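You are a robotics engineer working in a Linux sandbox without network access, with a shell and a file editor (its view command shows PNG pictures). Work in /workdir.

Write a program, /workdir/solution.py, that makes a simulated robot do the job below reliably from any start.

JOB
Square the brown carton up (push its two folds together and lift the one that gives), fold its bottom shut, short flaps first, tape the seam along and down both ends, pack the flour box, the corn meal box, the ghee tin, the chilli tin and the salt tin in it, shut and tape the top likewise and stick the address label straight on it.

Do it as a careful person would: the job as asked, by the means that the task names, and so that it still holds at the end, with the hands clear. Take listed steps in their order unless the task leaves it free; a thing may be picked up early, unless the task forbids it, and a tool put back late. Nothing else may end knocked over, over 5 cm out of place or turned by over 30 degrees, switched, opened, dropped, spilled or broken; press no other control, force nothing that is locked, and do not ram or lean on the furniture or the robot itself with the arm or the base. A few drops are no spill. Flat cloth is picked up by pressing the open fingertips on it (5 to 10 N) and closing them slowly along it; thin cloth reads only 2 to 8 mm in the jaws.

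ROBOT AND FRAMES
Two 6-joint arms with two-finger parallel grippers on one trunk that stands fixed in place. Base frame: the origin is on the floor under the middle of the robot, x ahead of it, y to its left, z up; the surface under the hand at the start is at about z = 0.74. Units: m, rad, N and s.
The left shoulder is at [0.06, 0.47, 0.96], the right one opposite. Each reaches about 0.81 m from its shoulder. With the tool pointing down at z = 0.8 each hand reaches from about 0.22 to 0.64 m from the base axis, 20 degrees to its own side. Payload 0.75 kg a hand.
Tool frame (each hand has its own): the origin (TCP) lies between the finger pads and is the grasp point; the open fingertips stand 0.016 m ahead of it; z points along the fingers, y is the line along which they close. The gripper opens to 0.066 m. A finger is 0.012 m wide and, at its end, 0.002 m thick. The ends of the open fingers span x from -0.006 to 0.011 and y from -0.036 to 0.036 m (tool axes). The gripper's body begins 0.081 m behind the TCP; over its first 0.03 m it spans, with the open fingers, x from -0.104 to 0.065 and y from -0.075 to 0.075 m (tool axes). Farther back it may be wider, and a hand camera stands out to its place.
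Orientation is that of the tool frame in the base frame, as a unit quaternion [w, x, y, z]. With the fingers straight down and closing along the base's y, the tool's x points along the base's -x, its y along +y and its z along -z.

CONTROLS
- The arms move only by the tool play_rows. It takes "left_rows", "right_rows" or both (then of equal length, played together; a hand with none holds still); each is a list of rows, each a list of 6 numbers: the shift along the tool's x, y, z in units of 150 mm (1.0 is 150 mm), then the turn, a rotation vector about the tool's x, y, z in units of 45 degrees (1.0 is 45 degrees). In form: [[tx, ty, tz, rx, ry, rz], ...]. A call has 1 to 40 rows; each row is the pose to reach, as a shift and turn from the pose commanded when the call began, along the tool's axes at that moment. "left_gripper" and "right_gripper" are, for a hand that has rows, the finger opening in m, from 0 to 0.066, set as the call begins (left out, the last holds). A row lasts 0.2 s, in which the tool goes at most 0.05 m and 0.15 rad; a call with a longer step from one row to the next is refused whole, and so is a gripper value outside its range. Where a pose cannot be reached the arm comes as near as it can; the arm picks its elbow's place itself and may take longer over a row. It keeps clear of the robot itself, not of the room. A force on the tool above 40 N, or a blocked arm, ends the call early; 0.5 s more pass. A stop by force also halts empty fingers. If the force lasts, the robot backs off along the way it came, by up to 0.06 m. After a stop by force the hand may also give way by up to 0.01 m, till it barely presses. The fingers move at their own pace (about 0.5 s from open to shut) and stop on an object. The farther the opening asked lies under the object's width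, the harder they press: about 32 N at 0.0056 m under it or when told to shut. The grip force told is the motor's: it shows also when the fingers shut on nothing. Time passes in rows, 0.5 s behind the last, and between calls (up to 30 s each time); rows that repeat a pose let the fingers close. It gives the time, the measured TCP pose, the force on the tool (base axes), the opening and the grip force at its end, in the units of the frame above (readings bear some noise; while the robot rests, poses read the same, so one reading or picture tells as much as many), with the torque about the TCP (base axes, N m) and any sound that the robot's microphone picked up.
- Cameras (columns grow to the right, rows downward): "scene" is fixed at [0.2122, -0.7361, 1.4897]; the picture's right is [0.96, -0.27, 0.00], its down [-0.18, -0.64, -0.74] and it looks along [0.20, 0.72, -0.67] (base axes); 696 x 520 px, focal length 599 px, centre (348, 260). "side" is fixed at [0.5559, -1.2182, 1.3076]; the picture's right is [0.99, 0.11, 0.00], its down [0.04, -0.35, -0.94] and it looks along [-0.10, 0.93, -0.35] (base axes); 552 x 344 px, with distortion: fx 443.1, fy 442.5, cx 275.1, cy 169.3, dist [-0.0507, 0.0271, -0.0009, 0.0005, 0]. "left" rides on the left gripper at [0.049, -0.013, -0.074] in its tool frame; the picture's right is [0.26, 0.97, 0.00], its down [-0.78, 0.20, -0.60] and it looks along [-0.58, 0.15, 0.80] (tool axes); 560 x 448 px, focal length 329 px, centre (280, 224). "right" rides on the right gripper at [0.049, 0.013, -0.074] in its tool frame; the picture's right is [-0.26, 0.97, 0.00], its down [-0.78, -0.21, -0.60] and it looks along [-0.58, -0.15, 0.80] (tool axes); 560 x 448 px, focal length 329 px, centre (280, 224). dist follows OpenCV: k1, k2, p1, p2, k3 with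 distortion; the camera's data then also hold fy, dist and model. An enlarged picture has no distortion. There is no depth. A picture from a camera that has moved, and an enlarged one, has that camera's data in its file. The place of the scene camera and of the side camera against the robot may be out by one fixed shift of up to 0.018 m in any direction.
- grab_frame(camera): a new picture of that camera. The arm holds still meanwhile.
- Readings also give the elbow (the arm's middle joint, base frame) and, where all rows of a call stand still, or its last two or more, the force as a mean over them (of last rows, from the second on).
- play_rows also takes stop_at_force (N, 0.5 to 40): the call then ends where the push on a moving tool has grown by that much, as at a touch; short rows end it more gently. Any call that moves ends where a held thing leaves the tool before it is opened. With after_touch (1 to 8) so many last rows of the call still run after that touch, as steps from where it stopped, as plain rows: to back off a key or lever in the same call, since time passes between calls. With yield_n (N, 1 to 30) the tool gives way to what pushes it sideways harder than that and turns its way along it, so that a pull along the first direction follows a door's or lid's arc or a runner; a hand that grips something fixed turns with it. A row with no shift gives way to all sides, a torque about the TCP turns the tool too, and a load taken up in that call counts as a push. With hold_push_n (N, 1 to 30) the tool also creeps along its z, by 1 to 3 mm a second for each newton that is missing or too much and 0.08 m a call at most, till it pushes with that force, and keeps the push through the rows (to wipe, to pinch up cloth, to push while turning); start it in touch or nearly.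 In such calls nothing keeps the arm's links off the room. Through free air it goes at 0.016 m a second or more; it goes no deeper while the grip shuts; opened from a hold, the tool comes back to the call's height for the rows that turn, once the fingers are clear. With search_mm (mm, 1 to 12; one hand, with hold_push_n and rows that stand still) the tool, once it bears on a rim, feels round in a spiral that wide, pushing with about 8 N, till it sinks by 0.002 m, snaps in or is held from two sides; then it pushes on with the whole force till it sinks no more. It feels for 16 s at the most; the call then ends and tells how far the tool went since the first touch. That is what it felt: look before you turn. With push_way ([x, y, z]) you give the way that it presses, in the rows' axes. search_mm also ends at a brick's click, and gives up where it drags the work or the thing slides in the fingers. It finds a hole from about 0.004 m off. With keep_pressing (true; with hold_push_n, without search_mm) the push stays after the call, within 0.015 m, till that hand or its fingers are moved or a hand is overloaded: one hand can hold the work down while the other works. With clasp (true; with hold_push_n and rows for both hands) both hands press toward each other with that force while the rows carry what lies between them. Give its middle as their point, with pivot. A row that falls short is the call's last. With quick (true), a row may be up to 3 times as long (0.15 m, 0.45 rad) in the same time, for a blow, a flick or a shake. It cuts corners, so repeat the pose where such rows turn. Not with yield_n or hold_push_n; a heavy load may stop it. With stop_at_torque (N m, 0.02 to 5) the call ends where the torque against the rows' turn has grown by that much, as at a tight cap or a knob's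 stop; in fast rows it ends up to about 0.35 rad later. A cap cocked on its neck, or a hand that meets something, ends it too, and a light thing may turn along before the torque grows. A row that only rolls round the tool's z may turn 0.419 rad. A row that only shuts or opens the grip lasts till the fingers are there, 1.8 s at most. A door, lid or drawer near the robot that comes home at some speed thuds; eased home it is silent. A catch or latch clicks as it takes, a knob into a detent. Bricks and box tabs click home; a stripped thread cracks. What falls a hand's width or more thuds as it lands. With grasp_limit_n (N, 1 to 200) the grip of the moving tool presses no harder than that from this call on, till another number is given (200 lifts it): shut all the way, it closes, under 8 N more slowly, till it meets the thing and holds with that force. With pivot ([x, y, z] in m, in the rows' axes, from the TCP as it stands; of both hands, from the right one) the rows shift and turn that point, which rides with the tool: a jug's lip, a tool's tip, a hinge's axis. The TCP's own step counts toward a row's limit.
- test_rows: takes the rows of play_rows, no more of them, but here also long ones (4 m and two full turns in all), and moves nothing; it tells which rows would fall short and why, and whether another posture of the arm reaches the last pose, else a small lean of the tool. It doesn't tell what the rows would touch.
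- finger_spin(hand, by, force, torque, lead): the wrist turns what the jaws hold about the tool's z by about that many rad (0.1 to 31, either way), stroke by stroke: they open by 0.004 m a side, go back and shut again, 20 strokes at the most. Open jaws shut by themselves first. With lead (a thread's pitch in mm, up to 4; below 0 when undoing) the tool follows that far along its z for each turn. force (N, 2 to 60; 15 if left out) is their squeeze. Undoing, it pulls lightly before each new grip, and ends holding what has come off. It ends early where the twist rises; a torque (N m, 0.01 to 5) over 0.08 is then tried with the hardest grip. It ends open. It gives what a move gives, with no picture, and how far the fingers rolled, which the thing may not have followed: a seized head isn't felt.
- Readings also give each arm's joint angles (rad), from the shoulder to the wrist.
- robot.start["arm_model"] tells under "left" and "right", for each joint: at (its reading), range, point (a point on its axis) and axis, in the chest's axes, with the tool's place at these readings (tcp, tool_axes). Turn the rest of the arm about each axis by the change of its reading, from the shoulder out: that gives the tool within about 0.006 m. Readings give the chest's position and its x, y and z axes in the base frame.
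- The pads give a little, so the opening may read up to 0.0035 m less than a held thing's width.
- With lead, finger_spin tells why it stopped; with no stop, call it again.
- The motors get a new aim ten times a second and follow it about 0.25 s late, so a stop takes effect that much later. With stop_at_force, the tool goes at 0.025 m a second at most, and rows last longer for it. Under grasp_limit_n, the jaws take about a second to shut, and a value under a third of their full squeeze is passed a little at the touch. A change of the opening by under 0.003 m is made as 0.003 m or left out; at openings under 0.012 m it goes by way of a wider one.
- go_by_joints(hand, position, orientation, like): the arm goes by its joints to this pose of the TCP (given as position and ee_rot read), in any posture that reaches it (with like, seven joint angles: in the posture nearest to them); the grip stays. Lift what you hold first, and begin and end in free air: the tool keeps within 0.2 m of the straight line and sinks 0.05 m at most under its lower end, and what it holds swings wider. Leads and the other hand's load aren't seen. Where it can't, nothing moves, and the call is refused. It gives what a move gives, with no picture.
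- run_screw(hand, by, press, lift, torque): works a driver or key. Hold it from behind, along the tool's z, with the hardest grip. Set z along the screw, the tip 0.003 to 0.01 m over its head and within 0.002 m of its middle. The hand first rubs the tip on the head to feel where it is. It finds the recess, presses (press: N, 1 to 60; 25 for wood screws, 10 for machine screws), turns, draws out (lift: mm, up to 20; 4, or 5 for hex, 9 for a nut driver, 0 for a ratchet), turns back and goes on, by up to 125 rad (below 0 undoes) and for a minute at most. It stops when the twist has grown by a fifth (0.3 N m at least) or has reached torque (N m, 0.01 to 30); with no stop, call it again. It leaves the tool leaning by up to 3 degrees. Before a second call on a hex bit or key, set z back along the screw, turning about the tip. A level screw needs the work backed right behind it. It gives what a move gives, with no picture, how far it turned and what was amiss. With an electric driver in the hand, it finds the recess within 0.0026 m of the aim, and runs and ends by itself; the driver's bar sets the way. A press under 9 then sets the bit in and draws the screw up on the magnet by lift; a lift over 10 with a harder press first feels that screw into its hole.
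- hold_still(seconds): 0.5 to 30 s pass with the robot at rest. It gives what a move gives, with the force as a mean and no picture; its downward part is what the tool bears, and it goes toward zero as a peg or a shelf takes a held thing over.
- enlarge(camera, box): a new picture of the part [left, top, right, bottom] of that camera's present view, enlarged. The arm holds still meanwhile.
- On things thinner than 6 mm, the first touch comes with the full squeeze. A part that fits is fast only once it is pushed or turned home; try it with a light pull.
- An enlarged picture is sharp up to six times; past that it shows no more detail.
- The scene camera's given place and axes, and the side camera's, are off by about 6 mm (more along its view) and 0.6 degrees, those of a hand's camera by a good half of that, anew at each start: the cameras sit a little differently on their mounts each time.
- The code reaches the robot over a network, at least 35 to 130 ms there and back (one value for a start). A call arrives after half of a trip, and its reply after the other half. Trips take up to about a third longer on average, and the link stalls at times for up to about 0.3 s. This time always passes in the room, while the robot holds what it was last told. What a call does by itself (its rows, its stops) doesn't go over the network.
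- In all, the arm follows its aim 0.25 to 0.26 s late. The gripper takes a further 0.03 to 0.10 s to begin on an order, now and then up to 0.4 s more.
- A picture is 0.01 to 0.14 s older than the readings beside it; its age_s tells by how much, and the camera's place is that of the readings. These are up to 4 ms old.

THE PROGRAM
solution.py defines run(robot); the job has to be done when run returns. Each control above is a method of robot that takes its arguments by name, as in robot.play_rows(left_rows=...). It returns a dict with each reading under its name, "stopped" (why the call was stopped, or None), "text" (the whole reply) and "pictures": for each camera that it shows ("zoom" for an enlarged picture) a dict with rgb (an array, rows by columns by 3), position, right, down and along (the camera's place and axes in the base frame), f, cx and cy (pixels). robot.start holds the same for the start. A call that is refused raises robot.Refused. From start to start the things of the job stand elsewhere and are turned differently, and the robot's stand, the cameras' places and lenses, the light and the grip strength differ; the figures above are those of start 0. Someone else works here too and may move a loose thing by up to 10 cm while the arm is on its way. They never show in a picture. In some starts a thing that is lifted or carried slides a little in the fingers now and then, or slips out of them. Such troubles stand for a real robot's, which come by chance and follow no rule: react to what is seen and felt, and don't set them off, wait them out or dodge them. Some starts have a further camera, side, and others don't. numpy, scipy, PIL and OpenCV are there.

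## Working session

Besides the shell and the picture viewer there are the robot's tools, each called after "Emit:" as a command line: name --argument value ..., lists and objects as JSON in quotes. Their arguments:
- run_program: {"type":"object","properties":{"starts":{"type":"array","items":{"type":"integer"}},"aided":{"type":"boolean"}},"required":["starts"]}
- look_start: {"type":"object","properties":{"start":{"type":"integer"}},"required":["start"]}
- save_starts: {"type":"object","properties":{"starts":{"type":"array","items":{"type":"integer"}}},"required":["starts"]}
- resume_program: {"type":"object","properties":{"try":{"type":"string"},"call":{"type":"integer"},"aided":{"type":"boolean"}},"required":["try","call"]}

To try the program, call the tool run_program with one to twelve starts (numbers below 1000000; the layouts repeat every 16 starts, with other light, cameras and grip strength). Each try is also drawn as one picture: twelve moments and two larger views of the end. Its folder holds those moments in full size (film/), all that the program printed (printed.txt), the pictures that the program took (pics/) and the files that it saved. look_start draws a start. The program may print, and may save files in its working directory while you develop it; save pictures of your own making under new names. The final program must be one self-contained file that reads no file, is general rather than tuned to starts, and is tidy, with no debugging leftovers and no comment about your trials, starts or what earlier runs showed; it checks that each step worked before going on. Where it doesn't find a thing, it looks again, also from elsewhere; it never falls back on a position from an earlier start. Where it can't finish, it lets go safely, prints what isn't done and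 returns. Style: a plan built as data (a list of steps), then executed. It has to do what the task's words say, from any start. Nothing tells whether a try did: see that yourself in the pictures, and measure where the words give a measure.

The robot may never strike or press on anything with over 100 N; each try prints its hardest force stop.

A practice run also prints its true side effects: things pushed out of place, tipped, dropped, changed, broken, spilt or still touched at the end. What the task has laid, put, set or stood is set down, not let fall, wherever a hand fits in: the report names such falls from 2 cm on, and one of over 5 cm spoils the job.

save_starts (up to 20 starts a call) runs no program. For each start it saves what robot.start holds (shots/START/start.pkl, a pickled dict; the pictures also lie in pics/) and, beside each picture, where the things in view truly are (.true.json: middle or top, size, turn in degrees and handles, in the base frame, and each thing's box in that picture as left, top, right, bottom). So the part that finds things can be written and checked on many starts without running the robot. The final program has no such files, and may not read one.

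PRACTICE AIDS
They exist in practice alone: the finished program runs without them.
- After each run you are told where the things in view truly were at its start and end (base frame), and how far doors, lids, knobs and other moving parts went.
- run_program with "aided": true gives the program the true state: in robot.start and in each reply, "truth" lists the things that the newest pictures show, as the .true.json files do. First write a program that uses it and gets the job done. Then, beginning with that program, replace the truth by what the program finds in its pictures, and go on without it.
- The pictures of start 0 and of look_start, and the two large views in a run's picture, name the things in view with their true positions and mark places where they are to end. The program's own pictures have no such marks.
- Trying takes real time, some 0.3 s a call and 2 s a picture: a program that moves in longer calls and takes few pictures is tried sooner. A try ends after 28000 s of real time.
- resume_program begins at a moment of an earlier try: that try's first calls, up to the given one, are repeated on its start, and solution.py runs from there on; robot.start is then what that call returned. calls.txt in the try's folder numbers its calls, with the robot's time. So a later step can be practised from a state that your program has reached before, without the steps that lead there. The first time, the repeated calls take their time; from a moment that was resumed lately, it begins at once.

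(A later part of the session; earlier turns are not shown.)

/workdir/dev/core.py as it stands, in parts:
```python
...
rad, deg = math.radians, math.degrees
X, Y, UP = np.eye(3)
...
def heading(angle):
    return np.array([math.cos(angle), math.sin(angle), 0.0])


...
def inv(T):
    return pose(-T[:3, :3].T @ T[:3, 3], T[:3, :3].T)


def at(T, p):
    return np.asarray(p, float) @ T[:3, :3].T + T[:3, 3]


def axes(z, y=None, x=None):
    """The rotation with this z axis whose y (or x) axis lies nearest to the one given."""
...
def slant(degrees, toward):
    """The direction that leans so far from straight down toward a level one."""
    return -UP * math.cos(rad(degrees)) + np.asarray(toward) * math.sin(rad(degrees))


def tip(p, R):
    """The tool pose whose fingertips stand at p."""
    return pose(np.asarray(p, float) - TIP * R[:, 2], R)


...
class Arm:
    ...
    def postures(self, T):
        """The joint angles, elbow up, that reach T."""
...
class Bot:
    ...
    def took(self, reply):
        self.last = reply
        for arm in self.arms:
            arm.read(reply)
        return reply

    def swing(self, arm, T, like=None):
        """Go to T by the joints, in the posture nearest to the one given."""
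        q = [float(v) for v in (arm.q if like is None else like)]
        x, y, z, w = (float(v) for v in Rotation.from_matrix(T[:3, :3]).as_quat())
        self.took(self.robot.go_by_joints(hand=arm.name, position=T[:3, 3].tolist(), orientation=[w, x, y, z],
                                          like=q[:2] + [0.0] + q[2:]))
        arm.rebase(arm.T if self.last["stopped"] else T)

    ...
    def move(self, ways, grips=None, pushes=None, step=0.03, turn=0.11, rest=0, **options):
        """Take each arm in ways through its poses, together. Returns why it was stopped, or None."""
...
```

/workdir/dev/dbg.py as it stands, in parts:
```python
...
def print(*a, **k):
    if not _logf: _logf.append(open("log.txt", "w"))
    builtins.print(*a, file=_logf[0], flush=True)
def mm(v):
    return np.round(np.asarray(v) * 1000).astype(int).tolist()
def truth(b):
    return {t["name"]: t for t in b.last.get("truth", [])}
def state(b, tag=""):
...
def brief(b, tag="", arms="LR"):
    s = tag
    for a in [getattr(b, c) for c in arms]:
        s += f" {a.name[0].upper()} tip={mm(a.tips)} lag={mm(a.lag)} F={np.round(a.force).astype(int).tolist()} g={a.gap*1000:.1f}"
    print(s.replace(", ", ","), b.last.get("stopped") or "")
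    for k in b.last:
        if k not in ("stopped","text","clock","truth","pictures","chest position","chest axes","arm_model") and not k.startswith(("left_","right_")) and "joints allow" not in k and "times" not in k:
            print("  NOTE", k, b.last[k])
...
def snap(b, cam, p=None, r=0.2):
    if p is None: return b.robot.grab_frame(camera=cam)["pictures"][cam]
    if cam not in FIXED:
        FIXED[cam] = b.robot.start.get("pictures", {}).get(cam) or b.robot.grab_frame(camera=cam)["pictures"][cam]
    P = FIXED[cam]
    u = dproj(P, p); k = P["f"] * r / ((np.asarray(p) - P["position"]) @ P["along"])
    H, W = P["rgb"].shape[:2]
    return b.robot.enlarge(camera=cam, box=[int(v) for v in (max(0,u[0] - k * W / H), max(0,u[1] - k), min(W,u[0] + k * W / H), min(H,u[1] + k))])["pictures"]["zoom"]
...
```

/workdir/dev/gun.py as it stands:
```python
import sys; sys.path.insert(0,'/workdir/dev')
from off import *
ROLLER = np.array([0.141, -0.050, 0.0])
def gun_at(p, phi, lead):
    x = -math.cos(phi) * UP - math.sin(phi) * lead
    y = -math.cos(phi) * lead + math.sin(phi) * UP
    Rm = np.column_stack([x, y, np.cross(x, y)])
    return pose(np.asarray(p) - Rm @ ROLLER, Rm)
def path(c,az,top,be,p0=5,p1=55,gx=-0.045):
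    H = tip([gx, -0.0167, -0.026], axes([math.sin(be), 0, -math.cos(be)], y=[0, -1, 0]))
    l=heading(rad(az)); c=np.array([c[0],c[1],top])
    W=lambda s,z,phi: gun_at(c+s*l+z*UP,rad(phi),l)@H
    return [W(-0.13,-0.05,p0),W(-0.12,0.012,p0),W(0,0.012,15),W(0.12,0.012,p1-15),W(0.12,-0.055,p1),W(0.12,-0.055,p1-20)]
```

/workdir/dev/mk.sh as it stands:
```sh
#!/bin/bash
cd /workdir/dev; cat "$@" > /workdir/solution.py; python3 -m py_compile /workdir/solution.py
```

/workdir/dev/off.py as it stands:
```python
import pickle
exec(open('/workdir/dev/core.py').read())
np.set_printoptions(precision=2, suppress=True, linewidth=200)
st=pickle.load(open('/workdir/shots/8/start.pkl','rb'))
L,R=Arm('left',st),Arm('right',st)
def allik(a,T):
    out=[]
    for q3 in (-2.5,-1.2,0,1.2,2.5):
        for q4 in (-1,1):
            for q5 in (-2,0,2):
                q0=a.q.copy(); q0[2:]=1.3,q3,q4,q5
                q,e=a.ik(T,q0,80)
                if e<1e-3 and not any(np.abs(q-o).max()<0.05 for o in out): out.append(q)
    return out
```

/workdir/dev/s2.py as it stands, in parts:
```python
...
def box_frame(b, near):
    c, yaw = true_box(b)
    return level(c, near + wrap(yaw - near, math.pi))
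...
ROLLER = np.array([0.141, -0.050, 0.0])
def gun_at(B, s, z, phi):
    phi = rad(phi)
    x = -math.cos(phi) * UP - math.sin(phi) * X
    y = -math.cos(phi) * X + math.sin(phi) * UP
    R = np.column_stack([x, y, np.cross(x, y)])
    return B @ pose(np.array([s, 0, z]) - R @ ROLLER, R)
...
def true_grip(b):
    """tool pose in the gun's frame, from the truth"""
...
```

```bash
cd /workdir; dev/lg 300; tail -3 $(ls -d runs/* | tail -1)/calls.txt; rm -f /tmp/m.png; ls $(ls -d runs/* | tail -1)/pics | grep png
```

```text
[0.426 0.008 0.74 ] 148.0
0 f=0.8 2.2 L tip=[466,75,979] lag=[2,0,1] F=[24,-12,1] g=50.5 R tip=[383,-60,978] lag=[0,1,3] F=[-9,-10,-2] g=50.2 
     Bb=2 Bt=1 C[384, -59, 867] y-32 t90 Fb=3 L=88 Lb=92 R=88 Rb=89
8 f=4.6 3.6 L tip=[462,67,980] lag=[1,1,0] F=[20,-5,-1] g=50.5 R tip=[387,-50,980] lag=[2,-2,1] F=[-7,-9,2] g=50.2 
     Bb=10 Bt=1 C[383, -58, 866] y-33 t90 Fb=12 L=87 Lb=92 R=87 Rb=89
16 f=6.2 6.4 L tip=[461,64,979] lag=[-2,-4,0] F=[12,1,0] g=50.5 R tip=[390,-45,976] lag=[3,0,3] F=[-12,-11,1] g=50.2 
     Bb=14 Bt=1 C[383, -58, 866] y-33 t90 Fb=17 L=87 Lb=92 R=87 Rb=89
25 f=7.0 4.8 L tip=[456,55,978] lag=[-2,-3,-2] F=[18,-3,3] g=50.5 R tip=[396,-37,973] lag=[2,0,4] F=[-10,-13,0] g=50.2 
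     Bb=22 Bt=0 C[382, -60, 866] y-33 t90 Fb=28 L=87 Lb=92 R=87 Rb=89
35 f=7.8 4.7 L tip=[451,47,972] lag=[-2,-2,-1] F=[15,0,7] g=50.8 R tip=[401,-29,968] lag=[2,1,3] F=[-10,-11,3] g=50.2 
     Bb=34 Bt=0 C[382, -60, 866] y-33 t90 Fb=37 L=87 Lb=92 R=87 Rb=89
48 f=7.4 5.1 L tip=[444,36,959] lag=[0,0,1] F=[8,1,10] g=51.2 R tip=[406,-21,959] lag=[2,0,1] F=[-9,-12,4] g=50.2 
     Bb=58 Bt=0 C[382, -60, 866] y-33 t90 Fb=50 L=88 Lb=92 R=88 Rb=89
62 f=6.2 5.3 L tip=[441,31,943] lag=[0,0,4] F=[8,-3,10] g=51.2 R tip=[410,-15,948] lag=[1,-1,0] F=[-8,-8,5] g=50.2 
     Bb=81 Bt=0 C[382, -60, 866] y-33 t90 Fb=65 L=88 Lb=92 R=88 Rb=90
76 f=6.6 5.2 L tip=[437,27,936] lag=[2,2,-2] F=[3,-2,14] g=50.5 R tip=[411,-12,934] lag=[2,0,0] F=[3,3,8] g=50.2 
     Bb=90 Bt=-1 C[381, -62, 866] y-33 t90 Fb=81 L=88 Lb=92 R=88 Rb=90
90 f=11.7 6.4 L tip=[444,29,935] lag=[-4,0,-14] F=[11,-7,25] g=50.5 R tip=[414,-13,924] lag=[-1,0,-3] F=[3,0,10] g=50.2 
     Bb=90 Bt=0 C[382, -60, 866] y-33 t90 Fb=90 L=88 Lb=92 R=88 Rb=91
 L tip=[443,29,935] lag=[-4,0,-14] F=[-6,3,22] g=50.5 R tip=[414,-14,924] lag=[-1,1,-2] F=[-1,-3,12] g=50.2 
    90 Bb=90 Bt=0 C[382, -60, 866] y-33 t90 Fb=90 L=88 Lb=92 R=88 Rb=91
    off Bb=50 Bt=1 C[383, -59, 866] y-33 t90 Fb=49 L=88 Lb=92 R=88 Rb=89
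[0.424 0.006 0.74 ] 147.0
at R tip=[467,-199,744] lag=[-1,0,-1] F=[-7,-6,6] g=50.2 
shut R tip=[467,-198,744] lag=[-2,-1,-1] F=[-6,-3,5] g=22.3 
   gun off: centre [-1, 0, 0] handle [-1, 1, -1] tilt 0 expected 0 gap 0.0223
   grip: tips [-39, -17, -25] beta 29.9 lean -0.2 gap 0.0223
   grip: tips [-39, -16, -26] beta 38.7 lean -2.3 gap 0.022
   grip: tips [-39, -17, -26] beta 46.0 lean -2.1 gap 0.0217
   grip: tips [-39, -17, -26] beta 46.3 lean -2.0 gap 0.0217
lift R tip=[467,-201,1019] lag=[-2,2,4] F=[2,1,-12] g=21.7 
   grip: tips [-38, -17, -26] beta 46.2 lean -1.9 gap 0.0217
room 0.460642699794774
hang R tip=[586,-68,1134] lag=[1,-1,1] F=[-14,-9,-10] g=21.7 
   grip: tips [-37, -16, -26] beta 46.8 lean -2.0 gap 0.0217
press L tip=[396,22,926] lag=[3,1,-1] F=[3,-3,18] g=65.1 
     Bb=86 C[383, -59, 866] y-33 t90 Fb=90 L=88 Lb=92 R=88 Rb=90
109 259.5 s play_rows
110 259.6 s enlarge
111 259.6 s enlarge
120_scene.png
121_zoom.png
122_side.png
123_zoom.png
139_zoom.png
140_zoom.png
```

```bash
cd /workdir/dev; cat > e15.py <<'E'
def extra(b):
    for n, t in truth(b).items():
        if not any(k in n for k in ("carton", " tin", " box", "label", "gun")): print("   NEW", t)
def main(b):
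    L, R = b.L, b.R
    b.swing(R, R.T.copy())
    b.took(b.robot.hold_still(seconds=0.5))
    B = box_frame(b, rad(148)); lead = B[:3, 0]; top = 0.1788
    H = true_grip(b)
    def go(pts, push, tag, **k):
        b.move({R: [gun_at(B, s, top + z, phi) @ H for s, z, phi in pts]}, pushes={R: push + 4 * UP}, step=k.pop("step", 0.008), **k)
        h = true_grip(b); roll = at(inv(B), at(R.T @ inv(h), ROLLER)) - top * UP
        brief(b, f"{tag} roller={mm(roll)}", "R"); state(b); extra(b)
    look = lambda s, z: snap(b, "scene", at(B, [s, 0, top + z]), 0.08)
    go([(-0.14, 0.0, 5), (-0.135, -0.045, 5)], 0 * UP, "beside", step=0.02)
    go([(-0.121, -0.045, 5)], 3 * lead, "wall"); look(-0.11, -0.03)
    go([(-0.121, -0.02, 5)], 3 * lead, "up"); look(-0.11, -0.03)
    go([(-0.121, -0.002, 5), (-0.117, 0.009, 5)], 2 * lead - 2 * UP, "edge"); look(-0.11, -0.03)
    go([(-0.108, 0.0125, 5), (-0.09, 0.0125, 5)], -6 * UP, "top")
    go([(-0.04, 0.0125, 8)], -6 * UP, "top"); look(-0.09, -0.02); snap(b, "side", at(B, [-0.09, 0, top]), 0.12)
E
./mk.sh core.py dbg.py s1.py s2.py e15.py
```

```text
(no output)
```

Emit:
resume_program --try "040_start8" --call 111 --aided true

```text
start 8: the program ran to its end; ended at 272 s after 15 calls; force stops 0; side effects: kit carton back bottom is still touched; kit carton front bottom is still touched; kit gun is still touched; picture: runs/041_start8/film.png
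truly, at the start (base frame, m): brown carton middle [0.438, 0.176, 0.742], turned -90.0 degrees; flour box middle [0.456, 0.448, 0.761], turned -35.0 degrees; brown carton inside top [0.394, 0.176, 0.818], turned -90.0 degrees; corn meal box middle [0.575, 0.519, 0.761], turned 24.0 degrees; ghee tin middle [0.298, 0.356, 0.761], turned -72.0 degrees; chilli tin middle [0.446, 0.635, 0.758], turned -171.0 degrees; salt tin middle [0.28, 0.47, 0.758], turned 159.0 degrees; address label middle [0.438, -0.37, 0.815], turned -64.0 degrees; brown carton back bottom flap middle [0.35, 0.026, 0.751], turned to 0.0 degrees (shut 90.0, open 0.0); brown carton right bottom flap middle [0.354, -0.004, 0.744], turned to -0.0 degrees (shut 90.0, open 0.0); brown carton front bottom flap middle [0.349, 0.176, 0.742], turned to 0.0 degrees (shut 90.0, open 0.0); brown carton back wall middle [0.439, 0.026, 0.751], turned to 178.0 degrees (shut 90.0, open 0.0); brown carton left bottom flap middle [0.353, 0.206, 0.748], turned to 0.0 degrees (shut 90.0, open 0.0); brown carton right wall middle [0.439, -0.004, 0.744], turned to 2.0 degrees (shut 90.0, open 0.0); brown carton left wall middle [0.438, 0.206, 0.748], turned to 2.0 degrees (shut 90.0, open 0.0); brown carton back top flap middle [0.527, 0.026, 0.751], turned to 0.0 degrees (shut 90.0, open 0.0)
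truly, at the end (base frame, m): brown carton middle [0.382, -0.06, 0.866], turned -33.0 degrees; flour box middle [0.456, 0.448, 0.761], turned -35.0 degrees; brown carton inside top [0.423, 0.005, 0.911], turned -33.0 degrees; corn meal box middle [0.575, 0.519, 0.761], turned 24.0 degrees; ghee tin middle [0.298, 0.356, 0.761], turned -72.0 degrees; chilli tin middle [0.446, 0.635, 0.758], turned -171.0 degrees; salt tin middle [0.28, 0.47, 0.758], turned 159.0 degrees; address label middle [0.438, -0.37, 0.815], turned -64.0 degrees; brown carton left bottom flap middle [0.367, 0.04, 0.912], turned to 92.5 degrees (shut 90.0, open 0.0); brown carton front bottom flap middle [0.403, -0.028, 0.917], turned to 90.4 degrees (shut 90.0, open 0.0); brown carton back bottom flap middle [0.448, 0.035, 0.919], turned to 86.9 degrees (shut 90.0, open 0.0); red tape gun middle [0.489, -0.041, 1.08], turned -57.0 degrees; brown carton left wall middle [0.335, 0.061, 0.866], turned to 88.1 degrees (shut 90.0, open 0.0); brown carton right bottom flap middle [0.484, -0.033, 0.913], turned to 91.0 degrees (shut 90.0, open 0.0); brown carton back wall middle [0.469, 0.067, 0.866], turned to 91.9 degrees (shut 90.0, open 0.0); brown carton right wall middle [0.516, -0.054, 0.866], turned to 88.1 degrees (shut 90.0, open 0.0)
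truly, parts that move: brown carton back bottom flap turns from 90 (shut) to 0 (open) degrees: 0 at the start, 0 to 90.4 on the way, 86.9 at the end; brown carton right bottom flap turns from 90 (shut) to 0 (open) degrees: -0 at the start, -0 to 91.1 on the way, 91 at the end; brown carton front bottom flap turns from 90 (shut) to 0 (open) degrees: 0 at the start, -1.4 to 90.4 on the way, 90.4 at the end; brown carton back wall turns from 90 (shut) to 0 (open) degrees: 178 at the start, 91.9 to 178 on the way, 91.9 at the end; brown carton left bottom flap turns from 90 (shut) to 0 (open) degrees: 0 at the start, 0 to 92.5 on the way, 92.5 at the end; brown carton right wall turns from 90 (shut) to 0 (open) degrees: 2 at the start, 2 to 88.1 on the way, 88.1 at the end; brown carton left wall turns from 90 (shut) to 0 (open) degrees: 2 at the start, 2 to 88.1 on the way, 88.1 at the end; brown carton back top flap turns from 90 (shut) to 0 (open) degrees: 0 at the start, -0.9 to 1.1 on the way, 1.1 at the end
```

```bash
cd /workdir; dev/lg 300; tail -3 $(ls -d runs/* | tail -1)/calls.txt; rm -f /tmp/m.png; python3 dev/mont.py l -c 3 -s 0.85 'pics/*zoom.png'
```

```text
   grip: tips [-37, -15, -26] beta 47.0 lean -2.0 gap 0.0217
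   grip: tips [-38, -16, -26] beta 46.7 lean -2.0 gap 0.0217
beside roller=[-133,1,-52] R tip=[568,-56,1047] lag=[-1,0,7] F=[26,17,2] g=21.7 
     Bb=86 C[383, -59, 866] y-33 t90 Fb=90 L=88 Lb=92 R=88 Rb=90
   grip: tips [-38, -16, -26] beta 46.2 lean -1.1 gap 0.022
wall roller=[-124,1,-50] R tip=[555,-45,1050] lag=[1,-4,4] F=[26,16,2] g=22.0 
     Bb=86 C[383, -59, 866] y-33 t90 Fb=90 L=88 Lb=92 R=88 Rb=90
   grip: tips [-38, -15, -26] beta 46.3 lean -1.0 gap 0.022
up roller=[-125,3,-26] R tip=[553,-46,1075] lag=[3,-3,4] F=[-14,-15,-13] g=22.0 
     Bb=86 C[383, -59, 866] y-33 t90 Fb=90 L=88 Lb=92 R=88 Rb=90
   grip: tips [-37, -15, -26] beta 46.8 lean -1.1 gap 0.022
edge roller=[-119,2,5] R tip=[550,-46,1104] lag=[2,-1,4] F=[-18,-17,-15] g=22.0 
     Bb=86 C[383, -59, 866] y-33 t90 Fb=90 L=88 Lb=92 R=88 Rb=90
   grip: tips [-37, -15, -26] beta 47.0 lean -1.2 gap 0.022
top roller=[-120,10,3] R tip=[545,-47,1102] lag=[-16,16,9] F=[26,16,9] g=22.0 
  NOTE heard rip
     Bb=87 C[382, -60, 866] y-33 t90 Fb=90 L=88 Lb=92 R=88 Rb=90
   grip: tips [-39, -17, -25] beta 43.5 lean 4.7 gap 0.0236
top roller=[-110,20,10] R tip=[506,-23,1107] lag=[-26,24,5] F=[19,11,8] g=23.6 
     Bb=87 C[382, -60, 866] y-33 t90 Fb=90 L=88 Lb=92 R=88 Rb=91
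124 272.0 s enlarge
125 272.1 s grab_frame
126 272.2 s enlarge
/workdir/runs/041_start8 6 (884, 1776, 3)
```

View /tmp/m.png

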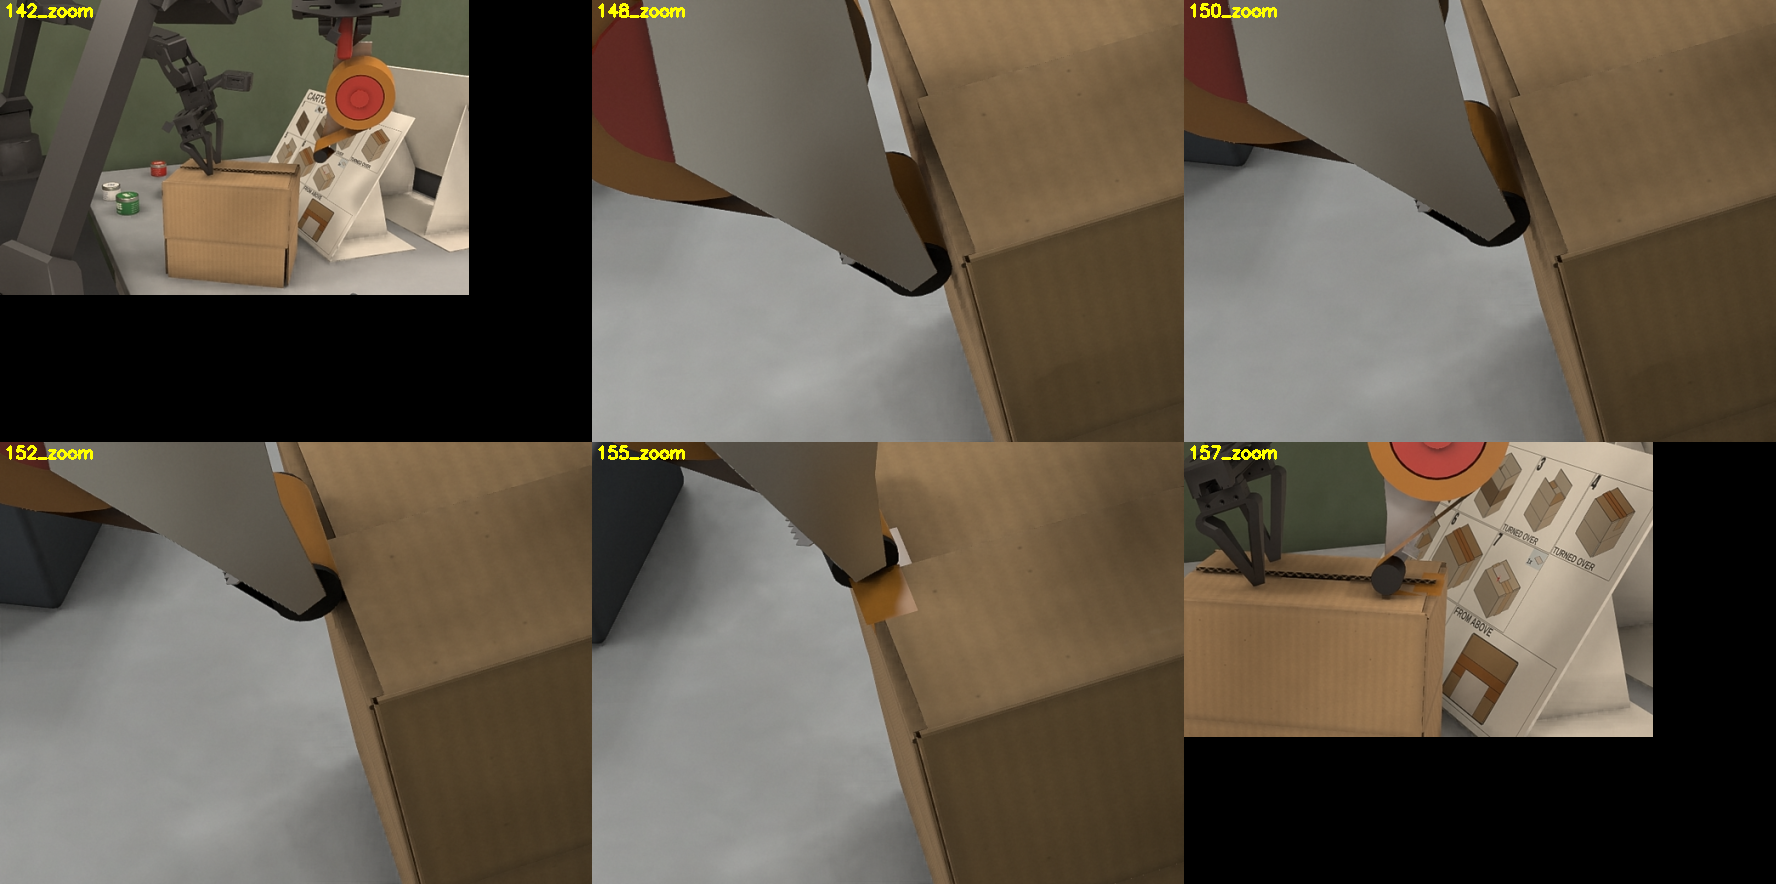

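```bash
cd /workdir/dev; cat > e15.py <<'E'
def extra(b):
    for n, t in truth(b).items():
        if not any(k in n for k in ("carton", " tin", " box", "label", "gun")): print("   NEW", t)
def main(b):
    L, R = b.L, b.R
    b.swing(R, R.T.copy())
    b.took(b.robot.hold_still(seconds=0.5))
    B = box_frame(b, rad(148)); lead = B[:3, 0]; top = 0.1788
    H = true_grip(b)
    def go(pts, push, tag, **k):
        b.move({R: [gun_at(B, s, top + z, phi) @ H for s, z, phi in pts]}, pushes={R: push + 4 * UP}, step=k.pop("step", 0.008), **k)
        h = true_grip(b); roll = at(inv(B), at(R.T @ inv(h), ROLLER)) - top * UP
        brief(b, f"{tag} roller={mm(roll)}", "R"); extra(b)
    look = lambda s, z: snap(b, "side", at(B, [s, 0, top + z]), 0.07)
    p = -10
    go([(-0.145, 0.0, p), (-0.135, -0.055, p)], 0 * UP, "beside", step=0.02)
    z = -0.055
    for f in (2, 4, 6, 8):
        go([(-0.121, z, p)], f * lead, f"wall {f}")
        z += 0.009
        go([(-0.121, z, p)], f * lead + 2 * UP, f"up {f}")
    state(b); look(-0.11, -0.03)
    go([(-0.121, 0.004, p), (-0.118, 0.018, 0)], 3 * lead + 4 * UP, "edge"); look(-0.11, -0.03)
    go([(-0.105, 0.018, 0), (-0.09, 0.0135, 5)], 3 * lead - 3 * UP, "top")
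    go([(-0.04, 0.0125, 8)], 3 * lead - 7 * UP, "top"); state(b); look(-0.09, -0.02); snap(b, "scene", at(B, [-0.09, 0, top]), 0.08)
E
./mk.sh core.py dbg.py s1.py s2.py e15.py
```

```text
(no output)
```

Emit:
resume_program --try "040_start8" --call 111 --aided true

```text
start 8: the program ran to its end; ended at 279 s after 20 calls; force stops 4, the hardest at 40 N; side effects: kit carton back bottom is still touched; kit carton front bottom is still touched; kit gun is still touched; picture: runs/042_start8/film.png
truly, at the start (base frame, m): brown carton middle [0.438, 0.176, 0.742], turned -90.0 degrees; flour box middle [0.456, 0.448, 0.761], turned -35.0 degrees; brown carton inside top [0.394, 0.176, 0.818], turned -90.0 degrees; corn meal box middle [0.575, 0.519, 0.761], turned 24.0 degrees; ghee tin middle [0.298, 0.356, 0.761], turned -72.0 degrees; chilli tin middle [0.446, 0.635, 0.758], turned -171.0 degrees; salt tin middle [0.28, 0.47, 0.758], turned 159.0 degrees; address label middle [0.438, -0.37, 0.815], turned -64.0 degrees; brown carton back bottom flap middle [0.35, 0.026, 0.751], turned to 0.0 degrees (shut 90.0, open 0.0); brown carton right bottom flap middle [0.354, -0.004, 0.744], turned to -0.0 degrees (shut 90.0, open 0.0); brown carton front bottom flap middle [0.349, 0.176, 0.742], turned to 0.0 degrees (shut 90.0, open 0.0); brown carton back wall middle [0.439, 0.026, 0.751], turned to 178.0 degrees (shut 90.0, open 0.0); brown carton left bottom flap middle [0.353, 0.206, 0.748], turned to 0.0 degrees (shut 90.0, open 0.0); brown carton right wall middle [0.439, -0.004, 0.744], turned to 2.0 degrees (shut 90.0, open 0.0); brown carton left wall middle [0.438, 0.206, 0.748], turned to 2.0 degrees (shut 90.0, open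 0.0); brown carton back top flap middle [0.527, 0.026, 0.751], turned to 0.0 degrees (shut 90.0, open 0.0)
truly, at the end (base frame, m): brown carton middle [0.378, -0.06, 0.866], turned -33.0 degrees; flour box middle [0.456, 0.448, 0.761], turned -35.0 degrees; brown carton inside top [0.42, 0.004, 0.911], turned -33.0 degrees; corn meal box middle [0.575, 0.519, 0.761], turned 24.0 degrees; ghee tin middle [0.298, 0.356, 0.761], turned -72.0 degrees; chilli tin middle [0.446, 0.635, 0.758], turned -171.0 degrees; salt tin middle [0.28, 0.47, 0.758], turned 159.0 degrees; address label middle [0.438, -0.37, 0.815], turned -64.0 degrees; brown carton left bottom flap middle [0.363, 0.042, 0.912], turned to 92.5 degrees (shut 90.0, open 0.0); brown carton back bottom flap middle [0.441, 0.037, 0.924], turned to 78.9 degrees (shut 90.0, open 0.0); brown carton front bottom flap middle [0.399, -0.028, 0.922], turned to 82.5 degrees (shut 90.0, open 0.0); red tape gun middle [0.524, -0.058, 1.073], turned -51.0 degrees; brown carton left wall middle [0.33, 0.063, 0.866], turned to 90.0 degrees (shut 90.0, open 0.0); brown carton right bottom flap middle [0.478, -0.033, 0.914], turned to 89.3 degrees (shut 90.0, open 0.0); brown carton back wall middle [0.462, 0.069, 0.866], turned to 90.0 degrees (shut 90.0, open 0.0); brown carton right wall middle [0.51, -0.054, 0.866], turned to 90.0 degrees (shut 90.0, open 0.0)
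truly, parts that move: brown carton back bottom flap turns from 90 (shut) to 0 (open) degrees: 0 at the start, 0 to 86.4 on the way, 78.9 at the end; brown carton right bottom flap turns from 90 (shut) to 0 (open) degrees: -0 at the start, -0 to 90.4 on the way, 89.3 at the end; brown carton front bottom flap turns from 90 (shut) to 0 (open) degrees: 0 at the start, 0 to 90.4 on the way, 82.5 at the end; brown carton back wall turns from 90 (shut) to 0 (open) degrees: 178 at the start, 89.9 to 178 on the way, 90 at the end; brown carton left bottom flap turns from 90 (shut) to 0 (open) degrees: 0 at the start, 0 to 92.5 on the way, 92.5 at the end; brown carton right wall turns from 90 (shut) to 0 (open) degrees: 2 at the start, 2 to 90.1 on the way, 90 at the end; brown carton left wall turns from 90 (shut) to 0 (open) degrees: 2 at the start, 2 to 90.1 on the way, 90 at the end; brown carton back top flap turns from 90 (shut) to 0 (open) degrees: 0 at the start, 0 to 0 on the way, 0 at the end
```

```bash
cd /workdir; dev/lg 300; tail -3 $(ls -d runs/* | tail -1)/calls.txt; rm -f /tmp/m.png; python3 dev/mont.py l -c 2 143-999
```

```text
   grip: tips [-37, -15, -26] beta 47.0 lean -2.0 gap 0.0217
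   grip: tips [-37, -16, -26] beta 46.5 lean -2.3 gap 0.0217
beside roller=[-148,-8,3] R tip=[608,-84,1095] lag=[-2,3,-63] F=[-9,-6,-5] g=21.7 
  NOTE right hand out of reach, approached as far as the arm can row 3 (row 3: the arm is stretched; short by 0.01 m and 0.07 rad)
   grip: tips [-38, -15, -27] beta 46.9 lean -2.3 gap 0.022
wall 2 roller=[-124,-4,-36] R tip=[598,-67,1053] lag=[0,0,0] F=[-21,-12,-10] g=22.0 stopped in row 2 (right hand): the force on the tool passed its limit at 40 N (the readings are from after the stop); the commanded pose is now the measured one
  NOTE stops so far 1, the hardest at 40 N
  NOTE stopped in row 2 (right hand) the force on the tool passed its limit at 40 N (the readings are from after the stop); the commanded pose is now the measured one
   grip: tips [-38, -15, -26] beta 46.4 lean -2.1 gap 0.0217
up 2 roller=[-125,1,-57] R tip=[599,-69,1031] lag=[0,0,0] F=[-23,-12,-11] g=21.7 stopped in row 3 (right hand): the force on the tool passed its limit at 40 N (the readings are from after the stop); the commanded pose is now the measured one
  NOTE stops so far 2, the hardest at 40 N
  NOTE stopped in row 3 (right hand) the force on the tool passed its limit at 40 N (the readings are from after the stop); the commanded pose is now the measured one
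   grip: tips [-38, -15, -26] beta 47.0 lean -1.9 gap 0.022
wall 4 roller=[-125,2,-68] R tip=[597,-68,1021] lag=[0,0,0] F=[-21,-11,-12] g=22.0 stopped in row 4 (right hand): the force on the tool passed its limit at 40 N (the readings are from after the stop); the commanded pose is now the measured one
  NOTE stops so far 3, the hardest at 40 N
  NOTE stopped in row 4 (right hand) the force on the tool passed its limit at 40 N (the readings are from after the stop); the commanded pose is now the measured one
   grip: tips [-37, -15, -26] beta 47.0 lean -1.9 gap 0.0217
up 4 roller=[-125,0,-60] R tip=[597,-68,1029] lag=[0,0,0] F=[-10,-6,-5] g=21.7 stopped in row 5 (right hand): the force on the tool passed its limit at 40 N (the readings are from after the stop); the commanded pose is now the measured one
  NOTE stops so far 4, the hardest at 40 N
  NOTE stopped in row 5 (right hand) the force on the tool passed its limit at 40 N (the readings are from after the stop); the commanded pose is now the measured one
   grip: tips [-39, -16, -26] beta 46.1 lean 4.1 gap 0.0229
wall 6 roller=[-125,-6,-36] R tip=[581,-57,1061] lag=[13,-16,-10] F=[29,12,1] g=22.9 
  NOTE heard rip
  NOTE stops so far 4, the hardest at 40 N
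   grip: tips [-39, -15, -26] beta 45.6 lean 4.2 gap 0.0229
up 6 roller=[-125,-9,-16] R tip=[580,-56,1082] lag=[14,-17,-22] F=[-21,-17,-15] g=22.9 
  NOTE stops so far 4, the hardest at 40 N
   grip: tips [-39, -16, -26] beta 45.5 lean 4.7 gap 0.0232
wall 8 roller=[-125,-7,-21] R tip=[578,-54,1077] lag=[16,-19,-17] F=[13,1,3] g=23.2 
  NOTE heard rip
  NOTE stops so far 4, the hardest at 40 N
   grip: tips [-39, -17, -26] beta 44.2 lean 4.7 gap 0.0232
up 8 roller=[-122,-6,-6] R tip=[575,-50,1091] lag=[20,-23,-22] F=[-15,-14,-12] g=23.2 
  NOTE stops so far 4, the hardest at 40 N
     Bb=80 C[382, -60, 866] y-33 t90 Fb=84 L=90 Lb=92 R=90 Rb=89
   grip: tips [-39, -18, -25] beta 43.2 lean 4.4 gap 0.0232
edge roller=[-115,-4,6] R tip=[572,-50,1103] lag=[-5,-6,12] F=[-2,-6,-4] g=23.2 
  NOTE right hand out of reach, approached as far as the arm can row 2 (row 2: the arm is stretched; short by 0.006 m and 0.0 rad)
  NOTE stops so far 4, the hardest at 40 N
   grip: tips [-39, -17, -26] beta 43.5 lean 4.3 gap 0.0229
top roller=[-115,3,5] R tip=[552,-46,1105] lag=[-22,14,7] F=[21,6,16] g=22.9 
  NOTE stops so far 4, the hardest at 40 N
   grip: tips [-38, -20, -25] beta 39.3 lean 10.7 gap 0.0264
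top roller=[-115,14,6] R tip=[511,-19,1102] lag=[-31,20,10] F=[23,8,13] g=26.4 
  NOTE stops so far 4, the hardest at 40 N
     Bb=79 C[379, -61, 866] y-33 t90 Fb=82 L=90 Lb=92 R=90 Rb=89
129 278.4 s enlarge
130 278.5 s grab_frame
131 278.6 s enlarge
/workdir/runs/042_start8 7 (2080, 1392, 3)
```

View /tmp/m.png

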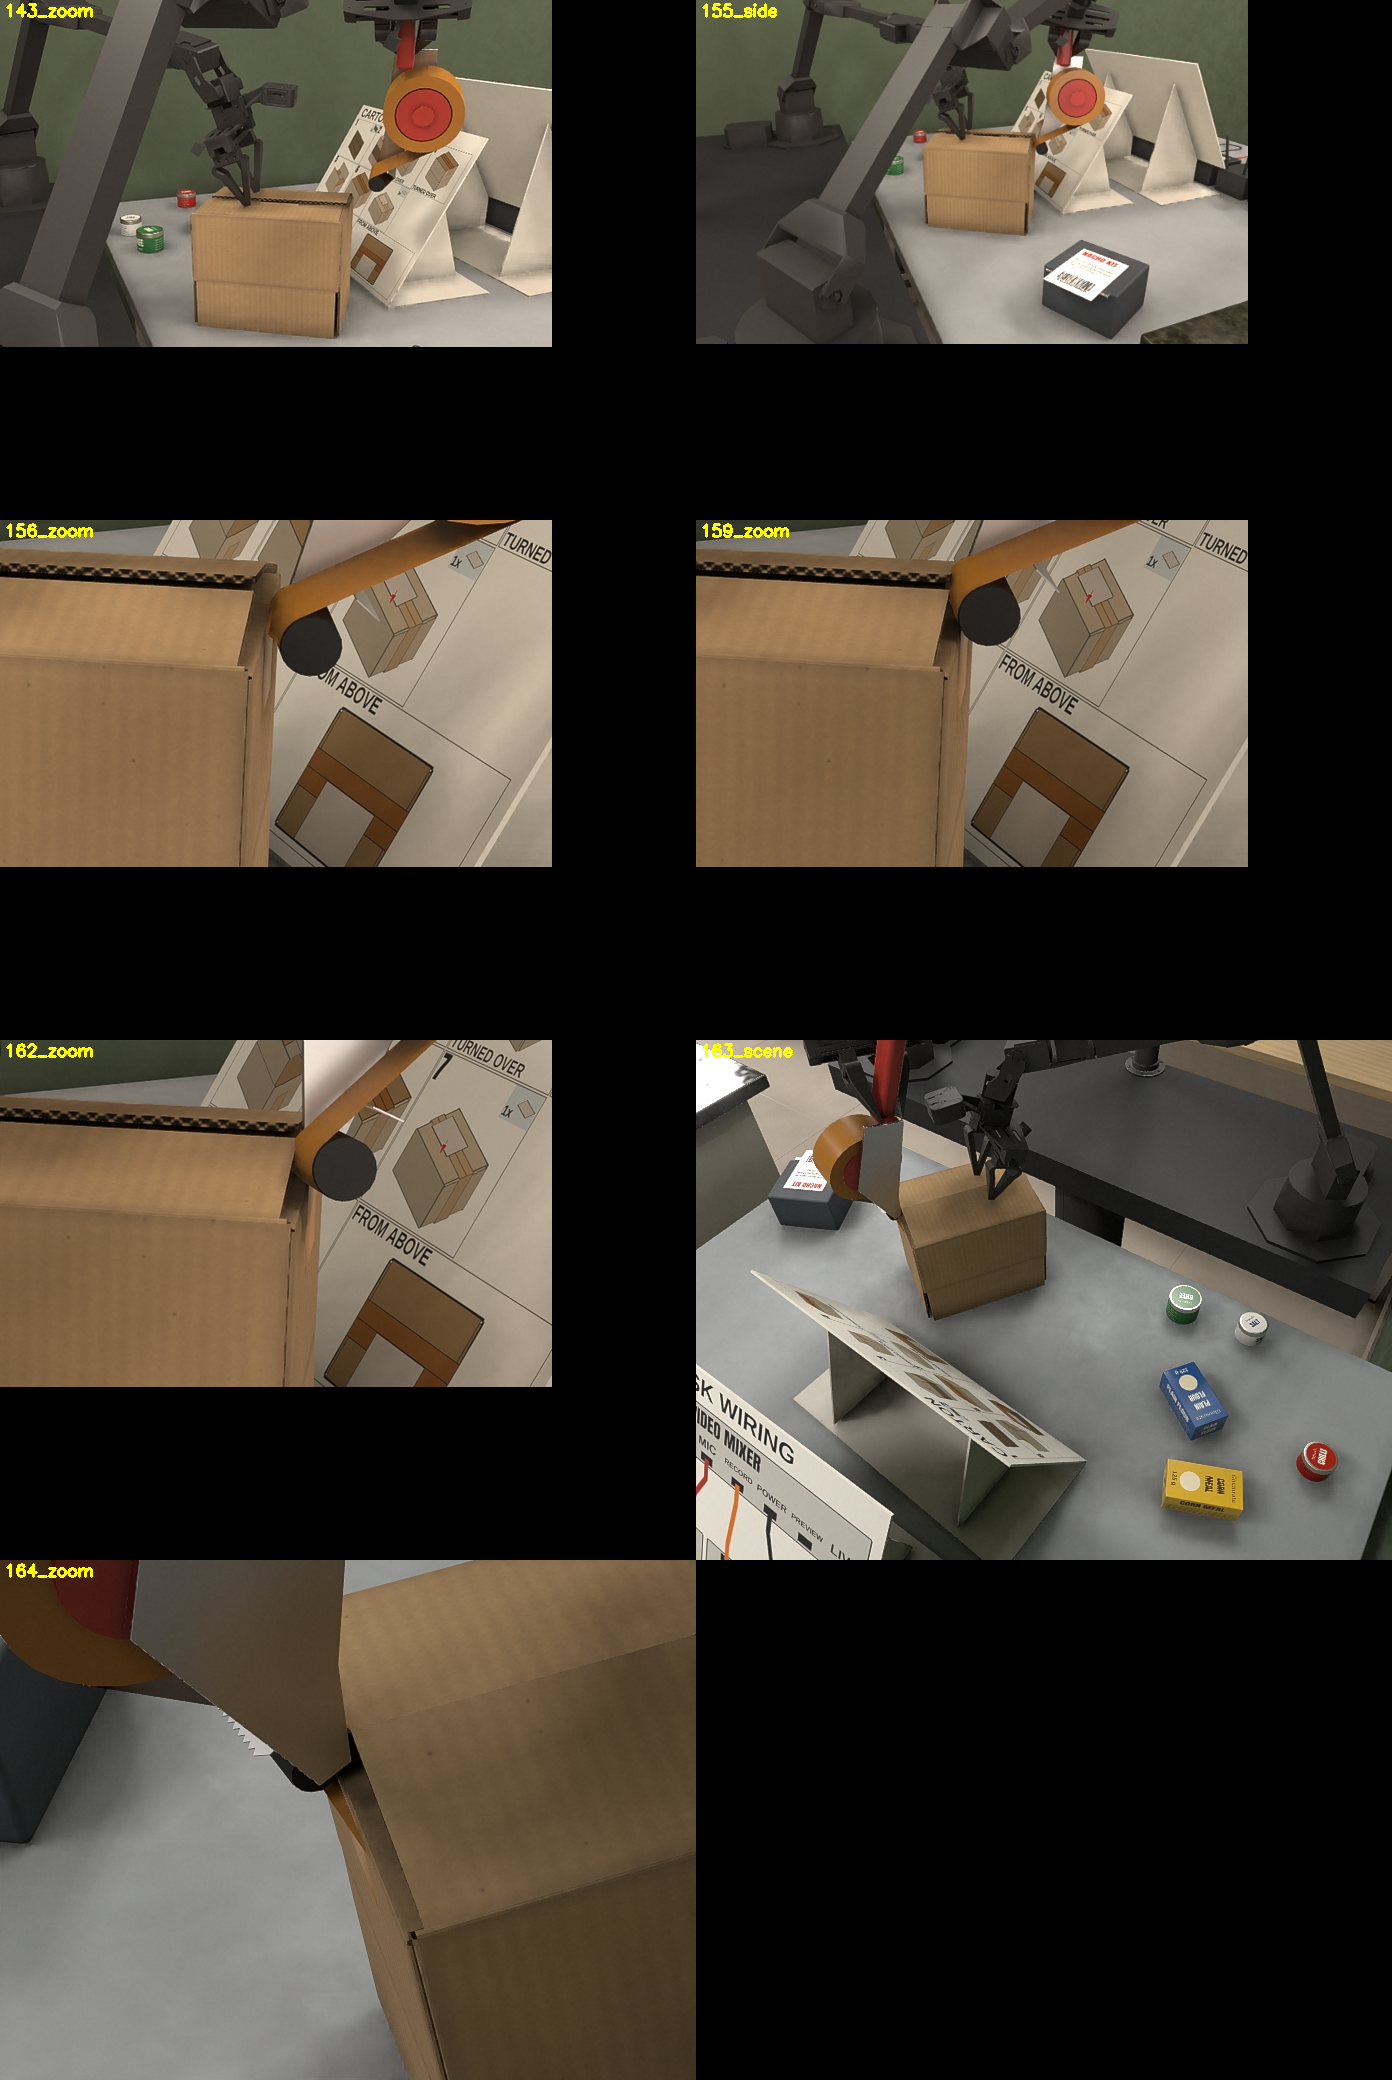

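```bash
cd /workdir/dev; cat > /tmp/t.py <<'E'
import sys; sys.path.insert(0,'/workdir/dev')
from gun import *
S=np.array([0.06,-0.47,0.96])
H = tip([-0.038, -0.0167, -0.026], axes(slant(46,X), y=-Y))
def path(c,az,top,p0=0,p1=55):
    l=heading(rad(az)); c=np.array([c[0],c[1],top])
    W=lambda s,z,phi: gun_at(c+s*l+z*UP,rad(phi),l)@H
    return [W(-0.135,-0.05,p0),W(-0.124,0.016,p0+5),W(0,0.016,15),W(0.124,0.016,p1-15),W(0.124,-0.055,p1),W(0.124,-0.055,p1-20)]
def wr(T):
    q=R.postures(T)
    return np.linalg.norm(at(T,[0,0,-0.2])-S)
print([round(np.linalg.norm(at(T,[0,0,-0.2])-S),3) for T in path((0.424,0.006),147,0.919,5)])
for top in (0.919,0.845):
  for cx in (0.36,0.40,0.44,0.47):
    for cy in (-0.12,-0.08,-0.04,0.0,0.04):
      best=None
      for az in range(120,175,2):
        w=[np.linalg.norm(at(T,[0,0,-0.2])-S) for T in path((cx,cy),az,top)]
        if best is None or max(w)<best[0]: best=(max(w),az,w)
      print(top,cx,cy,round(best[0],3),best[1],end=' | ')
    print()
E
python3 /tmp/t.py
```

```text
[np.float64(0.564), np.float64(0.584), np.float64(0.564), np.float64(0.6), np.float64(0.592), np.float64(0.567)]
0.919 0.36 -0.12 0.493 146 | 0.919 0.36 -0.08 0.516 150 | 0.919 0.36 -0.04 0.539 152 | 0.919 0.36 0.0 0.564 154 | 0.919 0.36 0.04 0.591 156 | 
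0.919 0.4 -0.12 0.512 142 | 0.919 0.4 -0.08 0.534 146 | 0.919 0.4 -0.04 0.556 148 | 0.919 0.4 0.0 0.581 150 | 0.919 0.4 0.04 0.607 152 | 
0.919 0.44 -0.12 0.534 140 | 0.919 0.44 -0.08 0.553 142 | 0.919 0.44 -0.04 0.575 144 | 0.919 0.44 0.0 0.6 146 | 0.919 0.44 0.04 0.626 148 | 
0.919 0.47 -0.12 0.55 136 | 0.919 0.47 -0.08 0.57 140 | 0.919 0.47 -0.04 0.591 142 | 0.919 0.47 0.0 0.614 144 | 0.919 0.47 0.04 0.64 146 | 
0.845 0.36 -0.12 0.457 148 | 0.845 0.36 -0.08 0.48 152 | 0.845 0.36 -0.04 0.505 154 | 0.845 0.36 0.0 0.532 156 | 0.845 0.36 0.04 0.561 156 | 
0.845 0.4 -0.12 0.476 144 | 0.845 0.4 -0.08 0.5 148 | 0.845 0.4 -0.04 0.524 150 | 0.845 0.4 0.0 0.55 152 | 0.845 0.4 0.04 0.578 154 | 
0.845 0.44 -0.12 0.5 142 | 0.845 0.44 -0.08 0.52 144 | 0.845 0.44 -0.04 0.543 146 | 0.845 0.44 0.0 0.568 148 | 0.845 0.44 0.04 0.596 150 | 
0.845 0.47 -0.12 0.516 138 | 0.845 0.47 -0.08 0.539 142 | 0.845 0.47 -0.04 0.561 144 | 0.845 0.47 0.0 0.586 146 | 0.845 0.47 0.04 0.612 148 | 
```

```bash
cd /workdir/dev; cat ut.py; python3 topv.py
```

```text
import json, glob, cv2, numpy as np, pickle, os
def rundir(n):
    runs = sorted(glob.glob('/workdir/runs/*'))
    return runs[n] if n < 0 else glob.glob(f'/workdir/runs/{n:03d}_*')[0]
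def load(n, i, cam='*'):
    f = glob.glob(f'{rundir(n)}/pics/{i:03d}_{cam}.png')[0]
    P = {k: (np.array(v) if isinstance(v, list) else v) for k, v in json.load(open(f[:-4] + '.json')).items()}
    P['rgb'] = cv2.imread(f)[:, :, ::-1].copy()
    return P
def back(P, uv, z):
    d = P['along'] + (uv[0] - P['cx']) / P['f'] * P['right'] + (uv[1] - P['cy']) / P['f'] * P['down']
    return P['position'] + d * (z - P['position'][2]) / d[2]
def ortho(P, o, ex, ey, w, h, res):
    u, v = np.meshgrid(np.arange(-w / 2, w / 2, res), np.arange(h / 2, -h / 2, -res))
    d = np.asarray(o) + u[..., None] * np.asarray(ex) + v[..., None] * np.asarray(ey) - P['position']
    z = d @ P['along']
    return cv2.remap(P['rgb'], (P['cx'] + P['f'] * (d @ P['right']) / z).astype('f4'), (P['cy'] + P['f'] * (d @ P['down']) / z).astype('f4'), cv2.INTER_CUBIC)
def grid(im, w, h, res, step=0.01):
    im = im.copy(); o = im.copy()
    for k in range(-int(w / 2 / step), int(w / 2 / step) + 1):
        x = int((k * step + w / 2) / res); cv2.line(o, (x, 0), (x, im.shape[0]), (0, 255, 255) if k % 5 else (255, 255, 0), 1)
        if k % 5 == 0: cv2.putText(im, f'{k*step*1000:.0f}', (x + 2, 12), 0, 0.4, (255, 255, 255), 1)
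    for k in range(-int(h / 2 / step), int(h / 2 / step) + 1):
        y = int((h / 2 - k * step) / res); cv2.line(o, (0, y), (im.shape[1], y), (0, 255, 255) if k % 5 else (255, 255, 0), 1)
        if k % 5 == 0: cv2.putText(im, f'{k*step*1000:.0f}', (2, y - 2), 0, 0.4, (255, 255, 255), 1)
    return cv2.addWeighted(im, 0.75, o, 0.25, 0)
def save(im, f='/tmp/m.png'):
    cv2.imwrite(f, im[:, :, ::-1] if im.ndim == 3 else im)
```

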